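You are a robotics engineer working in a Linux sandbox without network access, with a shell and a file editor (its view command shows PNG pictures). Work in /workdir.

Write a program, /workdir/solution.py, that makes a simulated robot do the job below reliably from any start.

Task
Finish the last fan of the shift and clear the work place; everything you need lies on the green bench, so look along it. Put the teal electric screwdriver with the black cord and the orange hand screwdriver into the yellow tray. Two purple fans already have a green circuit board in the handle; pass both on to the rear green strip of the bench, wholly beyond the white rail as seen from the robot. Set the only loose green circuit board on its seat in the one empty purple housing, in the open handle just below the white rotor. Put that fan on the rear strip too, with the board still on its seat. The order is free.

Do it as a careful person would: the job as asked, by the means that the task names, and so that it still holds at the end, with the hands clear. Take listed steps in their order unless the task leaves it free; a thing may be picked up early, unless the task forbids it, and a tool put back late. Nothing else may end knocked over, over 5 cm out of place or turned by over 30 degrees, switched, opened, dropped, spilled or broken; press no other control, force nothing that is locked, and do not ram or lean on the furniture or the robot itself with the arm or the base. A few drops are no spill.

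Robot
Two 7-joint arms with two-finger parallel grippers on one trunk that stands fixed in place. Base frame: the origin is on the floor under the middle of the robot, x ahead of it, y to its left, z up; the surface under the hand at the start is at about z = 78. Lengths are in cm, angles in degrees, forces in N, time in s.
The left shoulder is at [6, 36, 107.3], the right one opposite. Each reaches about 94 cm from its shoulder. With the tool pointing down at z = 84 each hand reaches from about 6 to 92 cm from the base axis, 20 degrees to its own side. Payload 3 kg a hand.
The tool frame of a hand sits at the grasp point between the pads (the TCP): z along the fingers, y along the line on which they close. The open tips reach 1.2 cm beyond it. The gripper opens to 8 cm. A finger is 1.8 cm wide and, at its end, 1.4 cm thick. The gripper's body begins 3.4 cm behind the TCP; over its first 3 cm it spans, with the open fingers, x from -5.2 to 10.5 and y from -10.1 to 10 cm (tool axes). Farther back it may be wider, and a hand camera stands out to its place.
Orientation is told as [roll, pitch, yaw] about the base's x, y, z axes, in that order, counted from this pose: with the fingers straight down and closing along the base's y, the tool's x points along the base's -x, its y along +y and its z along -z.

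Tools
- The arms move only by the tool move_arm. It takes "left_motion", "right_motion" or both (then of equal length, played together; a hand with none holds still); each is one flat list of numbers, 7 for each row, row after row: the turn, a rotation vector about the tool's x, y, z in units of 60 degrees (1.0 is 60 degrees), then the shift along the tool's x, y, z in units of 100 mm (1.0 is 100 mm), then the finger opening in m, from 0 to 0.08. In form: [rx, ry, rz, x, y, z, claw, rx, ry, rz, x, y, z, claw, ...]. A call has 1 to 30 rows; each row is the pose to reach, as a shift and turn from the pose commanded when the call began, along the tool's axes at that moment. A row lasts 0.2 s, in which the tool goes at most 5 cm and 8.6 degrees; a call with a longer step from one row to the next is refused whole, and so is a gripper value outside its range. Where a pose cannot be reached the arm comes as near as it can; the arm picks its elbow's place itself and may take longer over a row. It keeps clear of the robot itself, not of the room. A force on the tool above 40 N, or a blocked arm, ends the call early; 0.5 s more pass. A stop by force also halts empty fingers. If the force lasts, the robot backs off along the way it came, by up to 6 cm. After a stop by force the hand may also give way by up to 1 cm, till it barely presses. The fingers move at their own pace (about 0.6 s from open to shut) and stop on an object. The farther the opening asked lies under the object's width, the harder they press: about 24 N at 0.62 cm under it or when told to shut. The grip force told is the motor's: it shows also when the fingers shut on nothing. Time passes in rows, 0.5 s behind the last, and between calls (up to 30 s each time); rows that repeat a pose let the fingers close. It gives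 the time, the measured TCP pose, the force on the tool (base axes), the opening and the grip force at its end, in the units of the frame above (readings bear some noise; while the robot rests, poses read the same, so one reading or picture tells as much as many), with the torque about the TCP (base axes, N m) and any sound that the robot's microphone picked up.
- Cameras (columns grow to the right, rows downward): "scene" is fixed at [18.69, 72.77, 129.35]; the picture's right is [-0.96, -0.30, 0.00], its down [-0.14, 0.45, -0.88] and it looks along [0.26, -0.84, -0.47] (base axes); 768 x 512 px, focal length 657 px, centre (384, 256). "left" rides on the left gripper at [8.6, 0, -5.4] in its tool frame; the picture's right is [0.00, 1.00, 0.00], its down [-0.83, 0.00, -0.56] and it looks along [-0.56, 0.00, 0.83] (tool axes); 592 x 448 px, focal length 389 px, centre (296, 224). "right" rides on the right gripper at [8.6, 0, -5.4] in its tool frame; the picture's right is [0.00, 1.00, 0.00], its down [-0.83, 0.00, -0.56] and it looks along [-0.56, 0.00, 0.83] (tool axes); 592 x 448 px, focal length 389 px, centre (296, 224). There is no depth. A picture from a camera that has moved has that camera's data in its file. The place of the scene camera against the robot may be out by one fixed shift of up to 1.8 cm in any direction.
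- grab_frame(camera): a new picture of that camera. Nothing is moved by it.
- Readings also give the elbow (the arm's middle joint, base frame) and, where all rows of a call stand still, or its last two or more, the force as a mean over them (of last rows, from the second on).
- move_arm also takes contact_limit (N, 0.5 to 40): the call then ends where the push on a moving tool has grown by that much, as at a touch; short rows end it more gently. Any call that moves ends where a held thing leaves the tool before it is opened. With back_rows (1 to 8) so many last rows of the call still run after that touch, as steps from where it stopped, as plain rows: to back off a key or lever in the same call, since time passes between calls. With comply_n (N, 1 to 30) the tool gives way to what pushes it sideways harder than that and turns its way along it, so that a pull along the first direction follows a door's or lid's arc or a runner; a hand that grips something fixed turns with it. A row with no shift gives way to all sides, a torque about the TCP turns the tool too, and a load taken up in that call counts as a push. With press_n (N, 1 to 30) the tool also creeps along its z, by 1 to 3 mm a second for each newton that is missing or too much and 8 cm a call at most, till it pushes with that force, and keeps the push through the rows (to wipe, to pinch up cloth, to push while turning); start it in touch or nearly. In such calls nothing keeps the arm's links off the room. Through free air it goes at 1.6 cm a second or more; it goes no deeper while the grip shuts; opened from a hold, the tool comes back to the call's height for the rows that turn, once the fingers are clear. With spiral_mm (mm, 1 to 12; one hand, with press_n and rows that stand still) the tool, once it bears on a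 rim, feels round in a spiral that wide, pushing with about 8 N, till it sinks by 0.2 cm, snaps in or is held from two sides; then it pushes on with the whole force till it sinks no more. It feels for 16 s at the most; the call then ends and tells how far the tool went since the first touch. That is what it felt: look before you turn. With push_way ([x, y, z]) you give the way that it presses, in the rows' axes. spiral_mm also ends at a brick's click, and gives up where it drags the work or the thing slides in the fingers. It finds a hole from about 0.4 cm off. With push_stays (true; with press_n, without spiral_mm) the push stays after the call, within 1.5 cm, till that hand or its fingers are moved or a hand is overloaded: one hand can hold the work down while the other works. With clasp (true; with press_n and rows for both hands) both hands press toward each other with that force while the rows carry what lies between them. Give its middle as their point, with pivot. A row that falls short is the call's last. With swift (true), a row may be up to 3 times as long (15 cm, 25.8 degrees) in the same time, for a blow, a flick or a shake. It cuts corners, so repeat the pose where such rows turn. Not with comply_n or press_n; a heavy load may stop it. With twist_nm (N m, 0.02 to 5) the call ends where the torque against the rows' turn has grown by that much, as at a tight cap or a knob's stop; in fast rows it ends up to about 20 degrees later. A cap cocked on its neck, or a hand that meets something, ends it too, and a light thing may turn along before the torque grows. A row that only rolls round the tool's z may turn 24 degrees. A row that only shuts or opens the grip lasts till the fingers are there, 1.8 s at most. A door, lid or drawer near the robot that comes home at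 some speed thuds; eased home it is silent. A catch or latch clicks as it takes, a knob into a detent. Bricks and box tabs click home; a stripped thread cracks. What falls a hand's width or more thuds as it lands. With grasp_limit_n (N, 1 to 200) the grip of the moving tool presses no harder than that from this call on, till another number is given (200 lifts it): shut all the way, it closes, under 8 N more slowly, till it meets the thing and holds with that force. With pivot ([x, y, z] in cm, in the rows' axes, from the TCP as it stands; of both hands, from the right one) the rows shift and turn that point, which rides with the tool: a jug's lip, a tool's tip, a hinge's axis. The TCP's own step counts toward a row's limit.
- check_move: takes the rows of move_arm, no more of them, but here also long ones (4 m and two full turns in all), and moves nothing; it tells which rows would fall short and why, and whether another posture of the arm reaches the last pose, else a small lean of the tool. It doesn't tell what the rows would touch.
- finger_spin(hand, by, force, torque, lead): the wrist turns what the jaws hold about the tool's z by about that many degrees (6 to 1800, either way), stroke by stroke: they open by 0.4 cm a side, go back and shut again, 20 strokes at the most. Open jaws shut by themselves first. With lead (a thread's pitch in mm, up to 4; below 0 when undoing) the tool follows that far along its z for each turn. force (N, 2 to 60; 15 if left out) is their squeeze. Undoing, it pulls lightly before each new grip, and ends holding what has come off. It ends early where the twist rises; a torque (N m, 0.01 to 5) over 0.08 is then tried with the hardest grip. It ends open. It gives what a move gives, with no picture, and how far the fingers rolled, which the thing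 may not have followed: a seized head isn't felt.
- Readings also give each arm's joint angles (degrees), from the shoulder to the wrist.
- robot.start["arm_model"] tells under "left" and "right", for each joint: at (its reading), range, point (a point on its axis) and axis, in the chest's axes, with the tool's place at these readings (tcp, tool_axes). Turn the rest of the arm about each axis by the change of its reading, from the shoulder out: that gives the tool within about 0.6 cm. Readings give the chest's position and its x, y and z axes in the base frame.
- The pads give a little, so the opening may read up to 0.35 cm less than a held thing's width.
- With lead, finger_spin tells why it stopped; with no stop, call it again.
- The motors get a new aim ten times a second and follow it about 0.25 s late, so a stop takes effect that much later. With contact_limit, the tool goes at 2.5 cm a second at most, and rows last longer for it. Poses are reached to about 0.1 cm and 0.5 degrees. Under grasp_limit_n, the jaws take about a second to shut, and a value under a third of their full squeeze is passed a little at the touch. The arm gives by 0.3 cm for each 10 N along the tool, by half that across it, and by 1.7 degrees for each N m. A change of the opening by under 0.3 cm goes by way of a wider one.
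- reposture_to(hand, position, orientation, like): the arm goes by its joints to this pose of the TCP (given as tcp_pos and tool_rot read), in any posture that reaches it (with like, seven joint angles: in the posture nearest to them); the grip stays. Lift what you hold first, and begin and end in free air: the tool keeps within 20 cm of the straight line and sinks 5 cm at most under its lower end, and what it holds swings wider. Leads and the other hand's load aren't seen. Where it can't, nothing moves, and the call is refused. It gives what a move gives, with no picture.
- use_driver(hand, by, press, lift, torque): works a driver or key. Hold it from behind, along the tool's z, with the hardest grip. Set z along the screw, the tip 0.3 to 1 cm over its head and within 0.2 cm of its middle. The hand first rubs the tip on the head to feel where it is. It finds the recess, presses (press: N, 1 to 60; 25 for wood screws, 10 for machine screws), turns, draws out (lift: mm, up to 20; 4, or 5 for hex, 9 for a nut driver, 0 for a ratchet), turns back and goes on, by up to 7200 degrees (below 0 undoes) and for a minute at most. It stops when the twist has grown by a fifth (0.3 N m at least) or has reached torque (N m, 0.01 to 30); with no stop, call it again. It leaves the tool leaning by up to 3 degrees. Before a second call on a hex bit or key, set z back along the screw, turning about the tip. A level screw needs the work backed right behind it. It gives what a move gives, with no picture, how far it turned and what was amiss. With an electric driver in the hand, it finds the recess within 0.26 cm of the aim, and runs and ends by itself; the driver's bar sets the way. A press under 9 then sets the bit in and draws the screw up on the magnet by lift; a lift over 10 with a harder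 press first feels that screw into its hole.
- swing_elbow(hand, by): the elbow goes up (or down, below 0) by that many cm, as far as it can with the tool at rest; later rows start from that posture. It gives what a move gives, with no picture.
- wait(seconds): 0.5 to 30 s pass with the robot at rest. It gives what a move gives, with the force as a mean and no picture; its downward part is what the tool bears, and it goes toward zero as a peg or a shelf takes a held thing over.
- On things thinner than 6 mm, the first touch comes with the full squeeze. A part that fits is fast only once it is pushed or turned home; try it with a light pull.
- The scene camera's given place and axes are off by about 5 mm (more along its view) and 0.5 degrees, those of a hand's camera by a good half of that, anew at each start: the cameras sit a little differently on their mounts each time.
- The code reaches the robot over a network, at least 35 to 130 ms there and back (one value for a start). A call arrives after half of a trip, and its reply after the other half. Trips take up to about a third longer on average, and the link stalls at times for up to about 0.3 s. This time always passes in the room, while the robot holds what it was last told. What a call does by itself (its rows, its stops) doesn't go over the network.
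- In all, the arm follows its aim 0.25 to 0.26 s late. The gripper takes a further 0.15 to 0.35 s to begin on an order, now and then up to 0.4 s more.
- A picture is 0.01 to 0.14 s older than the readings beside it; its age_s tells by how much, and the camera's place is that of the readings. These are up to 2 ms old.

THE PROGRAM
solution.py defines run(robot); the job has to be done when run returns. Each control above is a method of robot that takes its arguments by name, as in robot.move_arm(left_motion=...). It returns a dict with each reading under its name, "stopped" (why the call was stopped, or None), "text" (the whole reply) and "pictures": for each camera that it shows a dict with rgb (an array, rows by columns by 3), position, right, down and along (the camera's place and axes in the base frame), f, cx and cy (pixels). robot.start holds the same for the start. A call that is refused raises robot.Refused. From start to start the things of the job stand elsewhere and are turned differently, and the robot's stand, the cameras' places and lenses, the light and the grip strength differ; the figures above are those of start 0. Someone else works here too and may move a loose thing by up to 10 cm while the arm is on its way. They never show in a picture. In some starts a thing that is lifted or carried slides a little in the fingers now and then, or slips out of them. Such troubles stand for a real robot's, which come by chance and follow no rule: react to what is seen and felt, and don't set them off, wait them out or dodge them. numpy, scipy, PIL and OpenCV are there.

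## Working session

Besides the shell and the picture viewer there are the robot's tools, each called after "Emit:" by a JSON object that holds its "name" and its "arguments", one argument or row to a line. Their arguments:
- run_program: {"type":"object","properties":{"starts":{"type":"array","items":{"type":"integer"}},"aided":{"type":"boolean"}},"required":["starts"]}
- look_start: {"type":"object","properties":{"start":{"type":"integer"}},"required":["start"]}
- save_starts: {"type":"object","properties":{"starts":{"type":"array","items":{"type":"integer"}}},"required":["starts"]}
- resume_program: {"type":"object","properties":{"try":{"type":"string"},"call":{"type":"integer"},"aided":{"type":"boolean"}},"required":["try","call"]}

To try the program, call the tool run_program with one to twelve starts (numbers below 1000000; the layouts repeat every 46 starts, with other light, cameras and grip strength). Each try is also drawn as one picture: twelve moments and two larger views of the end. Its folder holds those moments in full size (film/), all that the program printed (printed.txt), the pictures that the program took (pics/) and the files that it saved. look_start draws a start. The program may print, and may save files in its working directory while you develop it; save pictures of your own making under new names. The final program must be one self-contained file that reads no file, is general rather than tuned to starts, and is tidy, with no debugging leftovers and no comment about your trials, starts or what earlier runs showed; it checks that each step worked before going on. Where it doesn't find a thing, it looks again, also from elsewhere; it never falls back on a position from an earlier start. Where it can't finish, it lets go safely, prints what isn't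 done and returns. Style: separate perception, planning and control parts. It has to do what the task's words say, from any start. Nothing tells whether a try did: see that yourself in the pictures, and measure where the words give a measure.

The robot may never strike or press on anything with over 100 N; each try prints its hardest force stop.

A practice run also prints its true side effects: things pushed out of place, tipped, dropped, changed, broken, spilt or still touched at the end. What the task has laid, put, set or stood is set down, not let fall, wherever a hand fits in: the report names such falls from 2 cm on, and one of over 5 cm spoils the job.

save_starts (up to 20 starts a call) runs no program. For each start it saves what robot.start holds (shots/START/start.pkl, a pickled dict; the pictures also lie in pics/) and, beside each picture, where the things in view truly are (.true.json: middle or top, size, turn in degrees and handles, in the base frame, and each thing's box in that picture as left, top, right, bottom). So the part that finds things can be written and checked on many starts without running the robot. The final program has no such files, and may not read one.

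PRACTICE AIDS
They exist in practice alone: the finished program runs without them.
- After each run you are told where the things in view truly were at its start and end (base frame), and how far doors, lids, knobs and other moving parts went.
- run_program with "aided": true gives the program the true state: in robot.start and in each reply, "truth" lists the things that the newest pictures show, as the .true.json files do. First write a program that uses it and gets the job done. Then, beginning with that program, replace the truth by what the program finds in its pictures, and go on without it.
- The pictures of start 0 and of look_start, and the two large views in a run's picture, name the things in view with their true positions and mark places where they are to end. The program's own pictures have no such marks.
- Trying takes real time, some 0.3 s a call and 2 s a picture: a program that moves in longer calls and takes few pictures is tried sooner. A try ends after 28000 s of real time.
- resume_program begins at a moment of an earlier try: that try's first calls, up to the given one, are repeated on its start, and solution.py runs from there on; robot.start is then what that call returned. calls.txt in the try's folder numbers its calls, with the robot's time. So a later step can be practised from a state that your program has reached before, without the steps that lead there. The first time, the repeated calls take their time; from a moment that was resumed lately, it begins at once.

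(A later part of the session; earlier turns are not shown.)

Emit:
{"name": "run_program", "arguments": {
  "starts": [35,32,38,163,79,80,82,85,87,89]
}}

```text
start 35: the program ran to its end; ended at 836 s after 408 calls; force stops 0; side effects: none; picture: runs/055_start35/film.png
truly, at the start (base frame, cm): electric screwdriver middle [95.2, 21.0, 79.9], turned -173.0 degrees; yellow tray middle [74.2, 34.7, 80.0], turned 89.0 degrees; hand screwdriver middle [85.2, -26.4, 79.5], turned 16.0 degrees; right finished fan housing middle [62.1, -23.7, 81.3], turned 87.0 degrees; rear bench strip top [41.0, -6.0, 78.0], turned 90.0 degrees; left finished fan housing middle [62.0, -33.0, 81.3], turned 84.0 degrees; circuit board middle [76.3, -17.7, 78.4], turned 161.0 degrees; current fan board seat top [85.2, -4.5, 80.8], turned -68.0 degrees; current fan housing middle [85.7, -4.0, 80.5], turned -68.0 degrees; left finished fan rotor middle [57.2, -32.5, 82.8], turned to -0.0 degrees (shut 0.0, open 360.0); right finished fan rotor middle [57.2, -23.5, 82.8], turned to -0.0 degrees (shut 0.0, open 360.0); display lead middle [63.0, -31.2, 82.6]; motor lead middle [62.8, -25.5, 82.6]; fitted circuit board middle [62.7, -32.7, 82.1], turned 84.0 degrees; motor lead middle [63.6, -33.7, 82.4]; fitted circuit board middle [62.7, -23.4, 82.1], turned 87.0 degrees
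truly, at the end (base frame, cm): electric screwdriver middle [95.2, 21.0, 79.9], turned -173.0 degrees; yellow tray middle [74.2, 34.7, 80.0], turned 89.0 degrees; hand screwdriver middle [77.1, 39.7, 79.8], turned 163.0 degrees; right finished fan housing middle [43.5, -20.1, 80.5], turned 91.0 degrees; rear bench strip top [41.0, -6.0, 78.0], turned 90.0 degrees; left finished fan housing middle [43.4, -32.0, 80.5], turned 90.0 degrees; circuit board middle [43.7, -6.6, 81.2], turned -60.0 degrees; current fan board seat top [43.7, -6.6, 80.8], turned -60.0 degrees; current fan housing middle [44.1, -6.0, 80.5], turned -60.0 degrees; screwdriver plug middle [67.4, 66.0, 86.5], turned 90.0 degrees; motor lead middle [45.0, -32.5, 81.6]; left finished fan rotor middle [38.5, -32.0, 82.0], turned to -1.0 degrees (shut 0.0, open 360.0); fitted circuit board middle [44.0, -31.6, 81.3], turned 90.0 degrees; narrow motor plug middle [48.0, -32.0, 80.8], turned -174.0 degrees
truly, parts that move: left finished fan rotor turns from 0 (shut) to 360 (open) degrees: -0 at the start, -1 to -0 on the way, -1 at the end; right finished fan rotor turns from 0 (shut) to 360 (open) degrees: -0 at the start, -0.2 to -0 on the way, -0.2 at the end; direction switch slides from 0 (shut) to 14 (open) mm: 0 at the start, 0 to 0 on the way, 0 at the end; current fan rotor turns from 0 (shut) to 360 (open) degrees: 0 at the start, 0 to 9.1 on the way, 9.1 at the end; screwdriver bit turns from 0 (shut) to 360 (open) degrees: -0 at the start, -0 to -0 on the way, -0 at the end; torque ring turns from 0 (shut) to 180 (open) degrees: 45 at the start, 45 to 45 on the way, 45 at the end; start lever turns from 0 (shut) to 8 (open) degrees: -0 at the start, -0 to -0 on the way, -0 at the end
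second finished fan onto the rear strip: the held thing left the fingers
board onto its seat: the views of the board do not agree
electric screwdriver into the tray: no hand has a way to move the electric screwdriver
electric screwdriver into the tray: no hand has a way to move the electric screwdriver
electric screwdriver into the tray: no hand has a way to move the electric screwdriver
electric screwdriver into the tray: no hand has a way to move the electric screwdriver
Not done: electric screwdriver into the tray

start 32: the program ran to its end; ended at 726 s after 351 calls; force stops 0; side effects: none; picture: runs/055_start32/film.png
truly, at the start (base frame, cm): electric screwdriver middle [24.7, -20.9, 79.9], turned 7.0 degrees; yellow tray middle [45.8, -34.7, 80.0], turned -91.0 degrees; hand screwdriver middle [34.2, 24.3, 79.5], turned 48.0 degrees; right finished fan housing middle [58.0, 23.7, 81.3], turned -93.0 degrees; rear bench strip top [79.0, 6.0, 78.0], turned -90.0 degrees; left finished fan housing middle [58.0, 33.0, 81.3], turned -96.0 degrees; circuit board middle [44.9, 12.3, 78.4], turned 19.0 degrees; current fan board seat top [32.1, 4.7, 80.8], turned -89.0 degrees; current fan housing middle [32.8, 5.0, 80.5], turned -89.0 degrees; display lead middle [56.3, 23.0, 82.4]; wide display plug middle [53.3, 23.7, 81.6], turned 57.0 degrees; motor lead middle [57.2, 25.5, 82.6]; fitted circuit board middle [57.3, 23.5, 82.1], turned -93.0 degrees; narrow motor plug middle [55.6, 26.5, 81.5], turned -93.0 degrees; display lead middle [57.0, 31.2, 82.6]; wide display plug middle [55.3, 30.6, 81.5], turned -96.0 degrees
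truly, at the end (base frame, cm): electric screwdriver middle [47.4, -33.7, 80.2], turned 63.0 degrees; yellow tray middle [45.8, -34.7, 80.0], turned -91.0 degrees; hand screwdriver middle [42.8, -39.6, 79.8], turned -16.0 degrees; right finished fan housing middle [76.5, 23.8, 80.5], turned -91.0 degrees; rear bench strip top [79.0, 6.0, 78.0], turned -90.0 degrees; left finished fan housing middle [75.7, 36.1, 80.5], turned -91.0 degrees; circuit board middle [75.6, 3.5, 81.2], turned -60.0 degrees; current fan board seat top [75.6, 3.4, 80.8], turned -59.0 degrees; current fan housing middle [76.0, 4.0, 80.5], turned -59.0 degrees; screwdriver plug middle [52.6, -66.0, 86.5], turned -90.0 degrees; screwdriver cord middle [45.0, -58.6, 79.4]; start lever middle [43.8, -34.6, 80.2], turned to -0.0 degrees (shut 0.0, open 8.0); direction switch middle [50.8, -32.1, 80.2], slid to 0.0 (shut 0.0, open 1.4); torque ring middle [38.9, -28.9, 80.1], turned to 45.0 degrees (shut 0.0, open 180.0); screwdriver bit middle [36.2, -27.6, 80.0], turned to 1.5 degrees (shut 0.0, open 360.0)
truly, parts that move: current fan rotor turns from 0 (shut) to 360 (open) degrees: 0 at the start, -2.3 to 2.3 on the way, 2.1 at the end; right finished fan rotor turns from 0 (shut) to 360 (open) degrees: -0 at the start, -0 to 0.2 on the way, 0.2 at the end; left finished fan rotor turns from 0 (shut) to 360 (open) degrees: -0 at the start, -1 to -0 on the way, -1 at the end; direction switch slides from 0 (shut) to 14 (open) mm: 0 at the start, 0 to 0.2 on the way, 0 at the end; torque ring turns from 0 (shut) to 180 (open) degrees: 45 at the start, 45 to 45 on the way, 45 at the end; screwdriver bit turns from 0 (shut) to 360 (open) degrees: -0 at the start, -0 to 1.5 on the way, 1.5 at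 the end; start lever turns from 0 (shut) to 8 (open) degrees: -0 at the start, -0 to -0 on the way, -0 at the end
board onto its seat: the held thing left the fingers
All done.

start 38: the program ran to its end; ended at 611 s after 286 calls; force stops 0; side effects: none; picture: runs/055_start38/film.png
truly, at the start (base frame, cm): electric screwdriver middle [34.7, -21.0, 79.9], turned 7.0 degrees; yellow tray middle [60.1, -37.9, 80.0], turned 4.0 degrees; hand screwdriver middle [40.0, 16.9, 79.5], turned 27.0 degrees; right finished fan housing middle [68.0, 23.7, 81.3], turned -93.0 degrees; rear bench strip top [89.0, 6.0, 78.0], turned -90.0 degrees; left finished fan housing middle [68.0, 33.0, 81.3], turned -96.0 degrees; circuit board middle [62.4, -6.0, 78.4], turned -16.0 degrees; current fan board seat top [49.5, 3.8, 80.8], turned 91.0 degrees; current fan housing middle [48.8, 3.5, 80.5], turned 91.0 degrees; wide display plug middle [63.3, 23.7, 81.6], turned 57.0 degrees; display lead middle [66.3, 23.0, 82.4]; motor lead middle [67.2, 25.5, 82.6]; narrow motor plug middle [65.6, 26.5, 81.5], turned -93.0 degrees; fitted circuit board middle [67.3, 23.5, 82.1], turned -93.0 degrees; display lead middle [67.0, 31.2, 82.6]; wide display plug middle [65.3, 30.6, 81.5], turned -96.0 degrees
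truly, at the end (base frame, cm): electric screwdriver middle [59.0, -40.2, 80.6], turned 29.0 degrees; yellow tray middle [60.1, -37.8, 80.0], turned 3.0 degrees; hand screwdriver middle [65.2, -34.6, 79.8], turned -71.0 degrees; right finished fan housing middle [86.2, 24.0, 80.5], turned -90.0 degrees; rear bench strip top [89.0, 6.0, 78.0], turned -90.0 degrees; left finished fan housing middle [86.0, 36.1, 80.5], turned -89.0 degrees; circuit board middle [81.2, 6.7, 81.2], turned -179.0 degrees; current fan board seat top [81.2, 6.8, 80.8], turned -179.0 degrees; current fan housing middle [81.5, 6.1, 80.5], turned -179.0 degrees; voltage knob middle [45.8, 69.7, 84.9], turned to 0.0 degrees (shut 0.0, open 240.0); tester switch middle [39.7, 69.7, 83.9], turned to -0.0 degrees (shut 0.0, open 24.0); screwdriver plug middle [62.6, -66.0, 86.5], turned -90.0 degrees; screwdriver cord middle [50.4, -62.4, 79.2]; motor tester middle [45.5, 75.5, 81.0], turned -90.0 degrees; start lever middle [55.5, -38.9, 80.4], turned to -0.0 degrees (shut 0.0, open 8.0); direction switch middle [62.6, -40.7, 80.8], slid to 0.0 (shut 0.0, open 1.4)
truly, parts that move: voltage knob turns from 0 (shut) to 240 (open) degrees: 0 at the start, 0 to 0 on the way, 0 at the end; tester switch turns from 0 (shut) to 24 (open) degrees: -0 at the start, -0 to -0 on the way, -0 at the end; current fan rotor turns from 0 (shut) to 360 (open) degrees: -0 at the start, -0.6 to -0 on the way, -0.6 at the end; screwdriver bit turns from 0 (shut) to 360 (open) degrees: -0 at the start, -0 to -0 on the way, 0 at the end; torque ring turns from 0 (shut) to 180 (open) degrees: 45 at the start, 45 to 45 on the way, 45 at the end; right finished fan rotor turns from 0 (shut) to 360 (open) degrees: -0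 at the start, -0 to 0.2 on the way, 0.2 at the end; direction switch slides from 0 (shut) to 14 (open) mm: 0 at the start, 0 to 0 on the way, 0 at the end; start lever turns from 0 (shut) to 8 (open) degrees: -0 at the start, -0 to -0 on the way, -0 at the end
All done.

start 163: the program ran to its end; ended at 2170 s after 970 calls; force stops 0; side effects: screw was pushed out of place; screw was pushed out of place; screw was pushed out of place; shaker was pushed out of place; screw was pushed out of place; screw was pushed out of place; picture: runs/055_start163/film.png
truly, at the start (base frame, cm): electric screwdriver middle [90.2, 26.0, 79.9], turned -173.0 degrees; yellow tray middle [65.5, 44.5, 80.0], turned 179.0 degrees; hand screwdriver middle [78.0, -19.4, 79.5], turned -8.0 degrees; right finished fan housing middle [57.0, -18.7, 81.3], turned 87.0 degrees; rear bench strip top [36.0, -1.0, 78.0], turned 90.0 degrees; left finished fan housing middle [57.0, -28.0, 81.3], turned 84.0 degrees; circuit board middle [71.9, -11.2, 78.4], turned -61.0 degrees; current fan board seat top [89.0, 3.2, 80.8], turned 82.0 degrees; current fan housing middle [88.3, 3.0, 80.5], turned 82.0 degrees; display lead middle [58.0, -26.2, 82.6]; motor lead middle [58.6, -28.7, 82.4]; fitted circuit board middle [57.7, -27.7, 82.1], turned 84.0 degrees; left finished fan rotor middle [52.2, -27.5, 82.8], turned to -0.0 degrees (shut 0.0, open 360.0); motor lead middle [57.8, -20.5, 82.6]; narrow motor plug middle [61.6, -28.6, 81.6], turned -176.0 degrees; wide display plug middle [59.7, -25.6, 81.5], turned 84.0 degrees
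truly, at the end (base frame, cm): electric screwdriver middle [61.1, 13.0, 82.8], turned -176.0 degrees; yellow tray middle [65.7, 45.2, 80.6], turned 179.0 degrees; hand screwdriver middle [60.5, 42.7, 80.2], turned 103.0 degrees; right finished fan housing middle [38.5, -15.9, 80.5], turned 90.0 degrees; rear bench strip top [36.0, -1.0, 78.0], turned 90.0 degrees; left finished fan housing middle [38.2, -27.9, 80.5], turned 90.0 degrees; circuit board middle [41.5, -0.6, 81.2], turned 151.0 degrees; current fan board seat top [41.5, -0.5, 80.8], turned 151.0 degrees; current fan housing middle [41.5, -1.3, 80.5], turned 151.0 degrees; screwdriver plug middle [62.4, 71.0, 86.5], turned 90.0 degrees; tester plug middle [62.4, -84.0, 86.5], turned 90.0 degrees; left finished fan rotor middle [33.3, -27.9, 82.0], turned to -0.0 degrees (shut 0.0, open 360.0); fitted circuit board middle [38.8, -27.6, 81.3], turned 90.0 degrees; tester cord middle [65.8, -75.3, 79.0]
truly, parts that move: left finished fan rotor turns from 0 (shut) to 360 (open) degrees: -0 at the start, -0 to -0 on the way, -0 at the end; direction switch slides from 0 (shut) to 14 (open) mm: 0 at the start, 0 to 5.9 on the way, 5.9 at the end; current fan rotor turns from 0 (shut) to 360 (open) degrees: 0 at the start, -173.1 to 127.8 on the way, 127.8 at the end; torque ring turns from 0 (shut) to 180 (open) degrees: 45 at the start, 0 to 45 on the way, 15 at the end; start lever turns from 0 (shut) to 8 (open) degrees: -0 at the start, -0 to -0 on the way, -0 at the end; right finished fan rotor turns from 0 (shut) to 360 (open) degrees: -0 at the start, -0 to -0 on the way, -0 at the end; screwdriver bit turns from 0 (shut) to 360 (open) degrees: -0 at the start, -1.3 to -0 on the way, -1.3 at the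 end; voltage knob turns from 0 (shut) to 240 (open) degrees: 0 at the start, 0 to 0 on the way, 0 at the end
ic screwdriver into the tray: the held thing met something on its way down
electric screwdriver into the tray: stopped in row 5 (left hand): the force on the tool changed by as much as was asked; the commanded pose now lies on the row's line, as far along as the tool got
electric screwdriver into the tray: stopped in row 6 (left hand): the force on the tool changed by as much as was asked; the commanded pose now lies on the row's line, as far along as the tool got
electric screwdriver into the tray: stopped in row 8 (left hand): the force on the tool changed by as much as was asked; the commanded pose now lies on the row's line, as far along as the tool got
electric screwdriver into the tray: stopped in row 6 (left hand): the force on the tool changed by as much as was asked; the commanded pose now lies on the row's line, as far along as the tool got
electric screwdriver into the tray: stopped in row 5 (left hand): the force on the tool changed by as much as was asked; the commanded pose now lies on the row's line, as far along as the tool got
electric screwdriver into the tray: the held thing met something on its way down
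electric screwdriver into the tray: the held thing met something on its way down
electric screwdriver into the tray: stopped in row 7 (left hand): the force on the tool changed by as much as was asked; the commanded pose now lies on the row's line, as far along as the tool got
electric screwdriver into the tray: the held thing met something on its way down
electric screwdriver into the tray: the held thing left the fingers
electric screwdriver into the tray: the held thing met something on its way down
electric screwdriver into the tray: the electric screwdriver is no longer where it was
electric screwdriver into the tray: stopped in row 2 (left hand): the force on the tool changed by as much as was asked; the commanded pose now lies on the row's line, as far along as the tool got
electric screwdriver into the tray: the electric screwdriver is no longer where it was
electric screwdriver into the tray: the electric screwdriver is no longer where it was
electric screwdriver into the tray: the electric screwdriver is no longer where it was
electric screwdriver into the tray: the electric screwdriver is no longer where it was
electric screwdriver into the tray: the electric screwdriver is no longer where it was
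electric screwdriver into the tray: the electric screwdriver is no longer where it was
Not done: electric screwdriver into the tray

start 79: the program ran to its end; ended at 1870 s after 802 calls; force stops 0; side effects: none; picture: runs/055_start79/film.png
truly, at the start (base frame, cm): electric screwdriver middle [34.8, -20.9, 79.9], turned 7.0 degrees; yellow tray middle [57.5, -37.8, 80.0], turned -7.0 degrees; hand screwdriver middle [42.1, 22.1, 79.5], turned 44.0 degrees; right finished fan housing middle [68.0, 23.7, 81.3], turned -93.0 degrees; rear bench strip top [89.0, 6.0, 78.0], turned -90.0 degrees; left finished fan housing middle [68.0, 33.0, 81.3], turned -96.0 degrees; circuit board middle [58.4, 15.7, 78.4], turned -90.0 degrees; current fan board seat top [48.4, 7.1, 80.8], turned -91.0 degrees; current fan housing middle [49.1, 7.4, 80.5], turned -91.0 degrees; display lead middle [67.0, 31.3, 82.6]; motor lead middle [66.4, 33.7, 82.4]; motor lead middle [67.2, 25.5, 82.6]; narrow motor plug middle [63.4, 33.6, 81.6], turned 4.0 degrees; fitted circuit board middle [67.3, 32.8, 82.1], turned -96.0 degrees; wide display plug middle [65.3, 30.7, 81.5], turned -96.0 degrees; display lead middle [66.3, 23.0, 82.4]
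truly, at the end (base frame, cm): electric screwdriver middle [55.8, -39.4, 80.6], turned 19.0 degrees; yellow tray middle [57.5, -37.8, 80.0], turned -7.0 degrees; hand screwdriver middle [62.9, -35.5, 79.8], turned -81.0 degrees; right finished fan housing middle [86.5, 24.1, 80.5], turned -89.0 degrees; rear bench strip top [89.0, 6.0, 78.0], turned -90.0 degrees; left finished fan housing middle [86.3, 36.1, 80.5], turned -89.0 degrees; circuit board middle [46.4, 9.0, 82.1], turned -176.0 degrees; current fan board seat top [48.3, 10.6, 80.8], turned 162.0 degrees; current fan housing middle [48.4, 9.9, 80.5], turned 162.0 degrees; screwdriver plug middle [62.6, -66.0, 86.5], turned -90.0 degrees; screwdriver cord middle [48.5, -62.9, 79.2]; start lever middle [52.6, -37.6, 80.4], turned to -0.0 degrees (shut 0.0, open 8.0); torque ring middle [53.0, -30.1, 79.8], turned to 44.9 degrees (shut 0.0, open 180.0)
truly, parts that move: voltage knob turns from 0 (shut) to 240 (open) degrees: 0 at the start, 0 to 0 on the way, 0 at the end; tester switch turns from 0 (shut) to 24 (open) degrees: -0 at the start, -0 to -0 on the way, -0 at the end; current fan rotor turns from 0 (shut) to 360 (open) degrees: 0 at the start, -4.5 to 50.4 on the way, 38.8 at the end; screwdriver bit turns from 0 (shut) to 360 (open) degrees: -0 at the start, -0 to -0 on the way, 0 at the end; start lever turns from 0 (shut) to 8 (open) degrees: -0 at the start, -0 to -0 on the way, -0 at the end; direction switch slides from 0 (shut) to 14 (open) mm: 0 at the start, 0 to 0.4 on the way, 0 at the end; torque ring turns from 0 (shut) to 180 (open) degrees: 45 at the start, 44.9 to 45 on the way, 44.9 at the end; right finished fan rotor turns from 0 (shut) to 360 (open) degrees: -0 at the start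, -0.3 to -0 on the way, -0.3 at the end
board onto its seat: the circuit board is nowhere to be seen
last fan onto the rear strip: its board is not seated
board onto its seat: the held thing left the fingers
board onto its seat: the hand bears on something
board onto its seat: the circuit board is nowhere to be seen
last fan onto the rear strip: its board is not seated
board onto its seat: the hand bears on something
board onto its seat: the hand bears on something
board onto its seat: the hand bears on something
board onto its seat: the hand bears on something
last fan onto the rear strip: its board is not seated
board onto its seat: the hand bears on something
board onto its seat: the hand bears on something
board onto its seat: the hand bears on something
board onto its seat: the hand bears on something
last fan onto the rear strip: its board is not seated
Not done: board onto its seat; last fan onto the rear strip

start 80: the program ran to its end; ended at 775 s after 360 calls; force stops 0; side effects: none; picture: runs/055_start80/film.png
truly, at the start (base frame, cm): electric screwdriver middle [34.8, -15.9, 79.9], turned 7.0 degrees; yellow tray middle [55.8, -29.6, 80.0], turned -91.0 degrees; hand screwdriver middle [55.9, 40.6, 79.5], turned 91.0 degrees; right finished fan housing middle [68.0, 28.7, 81.3], turned -93.0 degrees; rear bench strip top [89.0, 11.0, 78.0], turned -90.0 degrees; left finished fan housing middle [68.0, 38.0, 81.3], turned -96.0 degrees; circuit board middle [62.7, -5.2, 78.4], turned -82.0 degrees; current fan board seat top [54.4, 16.0, 80.8], turned 114.0 degrees; current fan housing middle [53.9, 15.5, 80.5], turned 114.0 degrees; narrow motor plug middle [63.4, 38.6, 81.6], turned 4.0 degrees; motor lead middle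 [66.4, 38.7, 82.4]; display lead middle [67.0, 36.3, 82.6]; fitted circuit board middle [67.3, 37.8, 82.1], turned -96.0 degrees; wide display plug middle [65.3, 35.7, 81.5], turned -96.0 degrees; motor lead middle [67.2, 30.5, 82.6]; narrow motor plug middle [65.6, 31.5, 81.5], turned -93.0 degrees
truly, at the end (base frame, cm): electric screwdriver middle [57.8, -28.5, 80.6], turned 65.0 degrees; yellow tray middle [55.8, -29.7, 80.0], turned -91.0 degrees; hand screwdriver middle [52.9, -34.8, 79.8], turned -15.0 degrees; right finished fan housing middle [86.5, 28.0, 80.5], turned -90.0 degrees; rear bench strip top [89.0, 11.0, 78.0], turned -90.0 degrees; left finished fan housing middle [86.6, 42.0, 80.5], turned -90.0 degrees; circuit board middle [81.4, 14.8, 81.2], turned -179.0 degrees; current fan board seat top [81.4, 14.9, 80.8], turned -179.0 degrees; current fan housing middle [81.7, 14.3, 80.5], turned -179.0 degrees; screwdriver plug middle [62.6, -61.0, 86.5], turned -90.0 degrees; screwdriver cord middle [55.0, -53.4, 79.4]; start lever middle [54.3, -29.5, 80.4], turned to -0.0 degrees (shut 0.0, open 8.0)
truly, parts that move: current fan rotor turns from 0 (shut) to 360 (open) degrees: 0 at the start, -1.3 to 0 on the way, -1.1 at the end; screwdriver bit turns from 0 (shut) to 360 (open) degrees: -0 at the start, -0 to -0 on the way, -0 at the end; right finished fan rotor turns from 0 (shut) to 360 (open) degrees: -0 at the start, -0 to 0.4 on the way, 0.4 at the end; direction switch slides from 0 (shut) to 14 (open) mm: 0 at the start, 0 to 0 on the way, 0 at the end; start lever turns from 0 (shut) to 8 (open) degrees: -0 at the start, -0 to -0 on the way, -0 at the end; torque ring turns from 0 (shut) to 180 (open) degrees: 45 at the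 start, 44.9 to 45 on the way, 44.9 at the end; left finished fan rotor turns from 0 (shut) to 360 (open) degrees: -0 at the start, -0 to 0.4 on the way, 0.4 at the end
second finished fan onto the rear strip: the held thing left the fingers
last fan onto the rear strip: stopped in row 9 (left hand): the force on the tool changed by as much as was asked; the commanded pose now lies on the row's line, as far along as the tool got
hand screwdriver into the tray: the hand screwdriver is no longer where it was
All done.

start 82: the program ran to its end; ended at 782 s after 366 calls; force stops 0; side effects: none; picture: runs/055_start82/film.png
truly, at the start (base frame, cm): electric screwdriver middle [24.7, -20.9, 79.9], turned 7.0 degrees; yellow tray middle [48.6, -34.0, 80.0], turned -9.0 degrees; hand screwdriver middle [24.3, 23.2, 79.5], turned 86.0 degrees; right finished fan housing middle [58.0, 23.7, 81.3], turned -93.0 degrees; rear bench strip top [79.0, 6.0, 78.0], turned -90.0 degrees; left finished fan housing middle [58.0, 33.0, 81.3], turned -96.0 degrees; circuit board middle [43.2, 14.0, 78.4], turned -33.0 degrees; current fan board seat top [32.1, 4.7, 80.8], turned -89.0 degrees; current fan housing middle [32.8, 5.0, 80.5], turned -89.0 degrees; left finished fan rotor middle [62.8, 32.5, 82.8], turned to -0.0 degrees (shut 0.0, open 360.0); motor lead middle [56.5, 33.7, 82.4]; display lead middle [57.0, 31.2, 82.6]; fitted circuit board middle [57.3, 32.8, 82.1], turned -96.0 degrees; narrow motor plug middle [53.4, 33.6, 81.6], turned 4.0 degrees; wide display plug middle [55.3, 30.6, 81.5], turned -96.0 degrees; motor lead middle [57.2, 25.5, 82.6]
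truly, at the end (base frame, cm): electric screwdriver middle [47.2, -35.8, 80.6], turned 16.0 degrees; yellow tray middle [48.7, -33.9, 80.0], turned -9.0 degrees; hand screwdriver middle [54.1, -31.7, 79.8], turned -83.0 degrees; right finished fan housing middle [76.3, 24.0, 80.5], turned -91.0 degrees; rear bench strip top [79.0, 6.0, 78.0], turned -90.0 degrees; left finished fan housing middle [76.1, 35.9, 80.5], turned -91.0 degrees; circuit board middle [75.9, 9.7, 81.2], turned -90.0 degrees; current fan board seat top [75.8, 9.7, 80.8], turned -91.0 degrees; current fan housing middle [76.5, 10.0, 80.5], turned -91.0 degrees; screwdriver plug middle [52.6, -66.0, 86.5], turned -90.0 degrees; voltage knob middle [35.8, 69.7, 84.9], turned to 0.0 degrees (shut 0.0, open 240.0); screwdriver cord middle [32.4, -53.4, 79.0]; motor tester middle [35.5, 75.5, 81.0], turned -90.0 degrees; direction switch middle [50.7, -37.2, 80.8], slid to -0.0 (shut 0.0, open 1.4); start lever middle [44.1, -33.9, 80.4], turned to -0.0 degrees (shut 0.0, open 8.0); tester cord middle [49.3, 80.3, 79.0]
truly, parts that move: left finished fan rotor turns from 0 (shut) to 360 (open) degrees: -0 at the start, -0 to 0.2 on the way, 0.2 at the end; voltage knob turns from 0 (shut) to 240 (open) degrees: 0 at the start, 0 to 0 on the way, 0 at the end; current fan rotor turns from 0 (shut) to 360 (open) degrees: 0 at the start, 0 to 2.7 on the way, 2.2 at the end; right finished fan rotor turns from 0 (shut) to 360 (open) degrees: -0 at the start, -0 to 0.3 on the way, 0.3 at the end; direction switch slides from 0 (shut) to 14 (open) mm: 0 at the start, 0 to 0 on the way, -0 at the end; torque ring turns from 0 (shut) to 180 (open) degrees: 45 at the start, 45 to 47.4 on the way, 45.7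 at the end; start lever turns from 0 (shut) to 8 (open) degrees: -0 at the start, -0 to -0 on the way, -0 at the end; screwdriver bit turns from 0 (shut) to 360 (open) degrees: -0 at the start, -0 to -0 on the way, -0 at the end
board onto its seat: the fingers met 0.0 cm instead of 0.9 cm
electric screwdriver into the tray: stopped in row 3 (left hand): the force on the tool changed by as much as was asked; the commanded pose now lies on the row's line, as far along as the tool got
All done.

start 85: the program ran to its end; ended at 757 s after 318 calls; force stops 0; side effects: none; picture: runs/055_start85/film.png
truly, at the start (base frame, cm): electric screwdriver middle [29.7, -21.0, 79.9], turned 7.0 degrees; yellow tray middle [47.7, -38.2, 80.1], turned 6.0 degrees; hand screwdriver middle [35.5, 27.9, 79.5], turned 5.0 degrees; right finished fan housing middle [63.0, 23.7, 81.3], turned -93.0 degrees; rear bench strip top [84.0, 6.0, 78.0], turned -90.0 degrees; left finished fan housing middle [63.0, 33.0, 81.3], turned -96.0 degrees; circuit board middle [50.0, -0.3, 78.4], turned -64.0 degrees; current fan board seat top [37.9, 5.4, 80.8], turned -9.0 degrees; current fan housing middle [37.7, 6.1, 80.5], turned -9.0 degrees; display lead middle [62.0, 31.2, 82.6]; narrow motor plug middle [58.4, 33.6, 81.6], turned 4.0 degrees; motor lead middle [61.5, 33.7, 82.4]; wide display plug middle [60.3, 30.6, 81.5], turned -96.0 degrees; motor lead middle [62.2, 25.5, 82.6]; fitted circuit board middle [62.3, 32.7, 82.1], turned -96.0 degrees; wide display plug middle [58.3, 23.7, 81.6], turned 57.0 degrees
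truly, at the end (base frame, cm): electric screwdriver middle [46.7, -40.6, 80.6], turned 32.0 degrees; yellow tray middle [47.7, -38.1, 80.0], turned 6.0 degrees; hand screwdriver middle [52.7, -34.9, 79.8], turned -68.0 degrees; right finished fan housing middle [81.3, 23.9, 80.5], turned -90.0 degrees; rear bench strip top [84.0, 6.0, 78.0], turned -90.0 degrees; left finished fan housing middle [81.4, 36.1, 80.5], turned -89.0 degrees; circuit board middle [76.9, 5.3, 81.2], turned -1.0 degrees; current fan board seat top [77.0, 5.3, 80.8], turned 0.0 degrees; current fan housing middle [76.7, 6.0, 80.5], turned 0.0 degrees; voltage knob middle [40.8, 69.7, 84.9], turned to 0.0 degrees (shut 0.0, open 240.0); screwdriver plug middle [57.6, -66.0, 86.5], turned -90.0 degrees; tester switch middle [34.7, 69.7, 83.9], turned to -0.0 degrees (shut 0.0, open 24.0); screwdriver cord middle [42.8, -62.3, 79.2]; motor tester middle [40.5, 75.5, 81.0], turned -90.0 degrees; direction switch middle [50.4, -40.9, 80.8], slid to 0.0 (shut 0.0, open 1.4); start lever middle [43.2, -39.6, 80.4], turned to -0.0 degrees (shut 0.0, open 8.0)
truly, parts that move: voltage knob turns from 0 (shut) to 240 (open) degrees: 0 at the start, 0 to 0 on the way, 0 at the end; tester switch turns from 0 (shut) to 24 (open) degrees: -0 at the start, -0 to -0 on the way, -0 at the end; current fan rotor turns from 0 (shut) to 360 (open) degrees: 0 at the start, -0.4 to 0.2 on the way, -0.3 at the end; screwdriver bit turns from 0 (shut) to 360 (open) degrees: -0 at the start, -0 to -0 on the way, -0 at the end; right finished fan rotor turns from 0 (shut) to 360 (open) degrees: -0 at the start, -0.1 to -0 on the way, -0.1 at the end; left finished fan rotor turns from 0 (shut) to 360 (open) degrees: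 -0 at the start, -0.3 to -0 on the way, -0.3 at the end; direction switch slides from 0 (shut) to 14 (open) mm: 0 at the start, 0 to 0 on the way, 0 at the end; torque ring turns from 0 (shut) to 180 (open) degrees: 45 at the start, 45 to 45 on the way, 45 at the end
hand screwdriver into the tray: the held thing left the fingers
hand screwdriver into the tray: the hand screwdriver is no longer where it was
electric screwdriver into the tray: the held thing left the fingers
All done.

start 87: the program ran to its end; ended at 2797 s after 1707 calls; force stops 4, the hardest at 58 N; side effects: none; picture: runs/055_start87/film.png
truly, at the start (base frame, cm): electric screwdriver middle [29.7, -26.0, 79.9], turned 7.0 degrees; yellow tray middle [51.2, -43.1, 80.0], turned -4.0 degrees; hand screwdriver middle [37.0, 18.0, 79.5], turned -123.0 degrees; right finished fan housing middle [63.0, 18.7, 81.3], turned -93.0 degrees; rear bench strip top [84.0, 1.0, 78.0], turned -90.0 degrees; left finished fan housing middle [63.0, 28.0, 81.3], turned -96.0 degrees; circuit board middle [56.7, -18.8, 78.4], turned 180.0 degrees; current fan board seat top [56.8, 2.3, 80.8], turned 59.0 degrees; current fan housing middle [56.1, 2.4, 80.5], turned 59.0 degrees; current fan rotor middle [51.9, 4.9, 82.0], turned to 0.0 degrees (shut 0.0, open 360.0); wide display plug middle [58.3, 18.7, 81.6], turned 57.0 degrees; display lead middle [61.3, 18.0, 82.4]; motor lead middle [62.2, 20.5, 82.6]; fitted circuit board middle [62.3, 18.5, 82.1], turned -93.0 degrees; narrow motor plug middle [60.6, 21.5, 81.5], turned -93.0 degrees; display lead middle [57.9, 2.4, 81.6]
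truly, at the end (base frame, cm): electric screwdriver middle [50.2, -45.2, 80.6], turned 23.0 degrees; yellow tray middle [51.4, -43.2, 80.0], turned -3.0 degrees; hand screwdriver middle [56.9, -40.3, 79.8], turned -76.0 degrees; right finished fan housing middle [81.1, 17.7, 80.5], turned -91.0 degrees; rear bench strip top [84.0, 1.0, 78.0], turned -90.0 degrees; left finished fan housing middle [81.8, 32.0, 80.5], turned -91.0 degrees; circuit board middle [64.1, 7.3, 81.5], turned 74.0 degrees; current fan board seat top [64.1, 7.3, 80.8], turned 74.0 degrees; current fan housing middle [63.3, 7.2, 80.5], turned 74.0 degrees; screwdriver plug middle [57.6, -71.0, 86.5], turned -90.0 degrees; screwdriver cord middle [39.2, -63.7, 79.2]; start lever middle [46.9, -43.7, 80.4], turned to -0.0 degrees (shut 0.0, open 8.0); direction switch middle [53.8, -46.2, 80.8], slid to 0.0 (shut 0.0, open 1.4); torque ring middle [46.7, -36.1, 79.8], turned to 44.7 degrees (shut 0.0, open 180.0); screwdriver bit middle [45.5, -33.4, 79.5], turned to -0.0 degrees (shut 0.0, open 360.0)
truly, parts that move: current fan rotor turns from 0 (shut) to 360 (open) degrees: 0 at the start, -88.7 to 6 on the way, -71.9 at the end; voltage knob turns from 0 (shut) to 240 (open) degrees: 0 at the start, 0 to 0 on the way, 0 at the end; tester switch turns from 0 (shut) to 24 (open) degrees: -0 at the start, -0 to -0 on the way, -0 at the end; left finished fan rotor turns from 0 (shut) to 360 (open) degrees: -0 at the start, -0 to 0.3 on the way, 0.3 at the end; right finished fan rotor turns from 0 (shut) to 360 (open) degrees: -0 at the start, -0 to 0.2 on the way, 0.2 at the end; start lever turns from 0 (shut) to 8 (open) degrees: -0 at the start, -0 to -0 on the way, -0 at the end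; direction switch slides from 0 (shut) to 14 (open) mm: 0 at the start, 0 to 0 on the way, 0 at the end; screwdriver bit turns from 0 (shut) to 360 (open) degrees: -0 at the start, -0 to -0 on the way, -0 at the end
board onto its seat: the left arm fell short
board onto its seat: the circuit board is nowhere to be seen
last fan onto the rear strip: its board is not seated
board onto its seat: stopped in row 3 (right hand): the force on the tool passed its limit at 40 N (the readings are from after the stop); the commanded pose is now the measured one
board onto its seat: stopped in row 9 (right hand): the force on the tool passed its limit at 56 N (the readings are from after the stop); the commanded pose is now the measured one
board onto its seat: the circuit board is nowhere to be seen
last fan onto the rear strip: its board is not seated
board onto its seat: stopped in row 9 (right hand): the force on the tool passed its limit at 46 N (the readings are from after the stop); the commanded pose is now the measured one
board onto its seat: stopped in row 9 (right hand): the force on the tool passed its limit at 58 N (the readings are from after the stop); the commanded pose is now the measured one
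board onto its seat: the fingers met 0.0 cm instead of 0.9 cm
board onto its seat: the held board or the fan under it is not where it should be
last fan onto the rear strip: its board is not seated
last fan onto the rear strip: its board is not seated
Not done: board onto its seat; last fan onto the rear strip

start 89: the program ran to its end; ended at 635 s after 283 calls; force stops 0; side effects: none; picture: runs/055_start89/film.png
truly, at the start (base frame, cm): electric screwdriver middle [34.7, -21.0, 79.9], turned 7.0 degrees; yellow tray middle [56.1, -37.0, 80.0], turned -177.0 degrees; hand screwdriver middle [37.4, 29.6, 79.5], turned 178.0 degrees; right finished fan housing middle [68.0, 23.7, 81.3], turned -93.0 degrees; rear bench strip top [89.0, 6.0, 78.0], turned -90.0 degrees; left finished fan housing middle [68.0, 33.0, 81.3], turned -96.0 degrees; circuit board middle [60.4, 13.4, 78.4], turned -2.0 degrees; current fan board seat top [40.8, 7.3, 80.8], turned 167.0 degrees; current fan housing middle [41.0, 6.6, 80.5], turned 167.0 degrees; screw tray middle [48.2, -9.9, 79.5], turned -100.0 degrees; narrow motor plug middle [63.4, 33.6, 81.6], turned 4.0 degrees; motor lead middle [66.5, 33.7, 82.4]; current fan rotor middle [39.9, 1.9, 82.0], turned to 0.0 degrees (shut 0.0, open 360.0); display lead middle [67.0, 31.2, 82.6]; wide display plug middle [65.3, 30.6, 81.5], turned -96.0 degrees; fitted circuit board middle [67.3, 32.7, 82.1], turned -96.0 degrees
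truly, at the end (base frame, cm): electric screwdriver middle [55.0, -39.4, 80.6], turned 29.0 degrees; yellow tray middle [56.1, -37.0, 80.0], turned -177.0 degrees; hand screwdriver middle [61.2, -34.3, 79.8], turned -72.0 degrees; right finished fan housing middle [86.3, 24.1, 80.5], turned -89.0 degrees; rear bench strip top [89.0, 6.0, 78.0], turned -90.0 degrees; left finished fan housing middle [86.4, 36.0, 80.5], turned -90.0 degrees; circuit board middle [81.4, 9.0, 81.2], turned 180.0 degrees; current fan board seat top [81.3, 9.0, 80.8], turned 179.0 degrees; current fan housing middle [81.6, 8.4, 80.5], turned 179.0 degrees; screwdriver plug middle [62.6, -66.0, 86.5], turned -90.0 degrees; screwdriver cord middle [49.3, -62.5, 79.2]; start lever middle [51.6, -38.1, 80.4], turned to -0.0 degrees (shut 0.0, open 8.0); direction switch middle [58.7, -40.0, 80.8], slid to 0.0 (shut 0.0, open 1.4); torque ring middle [50.7, -30.6, 79.8], turned to 45.0 degrees (shut 0.0, open 180.0); screwdriver bit middle [49.3, -28.0, 79.5], turned to 0.0 degrees (shut 0.0, open 360.0)
truly, parts that move: current fan rotor turns from 0 (shut) to 360 (open) degrees: 0 at the start, 0 to 2.2 on the way, 2.2 at the end; voltage knob turns from 0 (shut) to 240 (open) degrees: 0 at the start, 0 to 0 on the way, 0 at the end; tester switch turns from 0 (shut) to 24 (open) degrees: -0 at the start, -0 to -0 on the way, -0 at the end; screwdriver bit turns from 0 (shut) to 360 (open) degrees: -0 at the start, -0 to -0 on the way, 0 at the end; right finished fan rotor turns from 0 (shut) to 360 (open) degrees: -0 at the start, -0.3 to -0 on the way, -0.3 at the end; direction switch slides from 0 (shut) to 14 (open) mm: 0 at the start, 0 to 0 on the way, 0 at the end; start lever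 turns from 0 (shut) to 8 (open) degrees: -0 at the start, -0 to -0 on the way, -0 at the end; torque ring turns from 0 (shut) to 180 (open) degrees: 45 at the start, 45 to 45 on the way, 45 at the end
All done.
```

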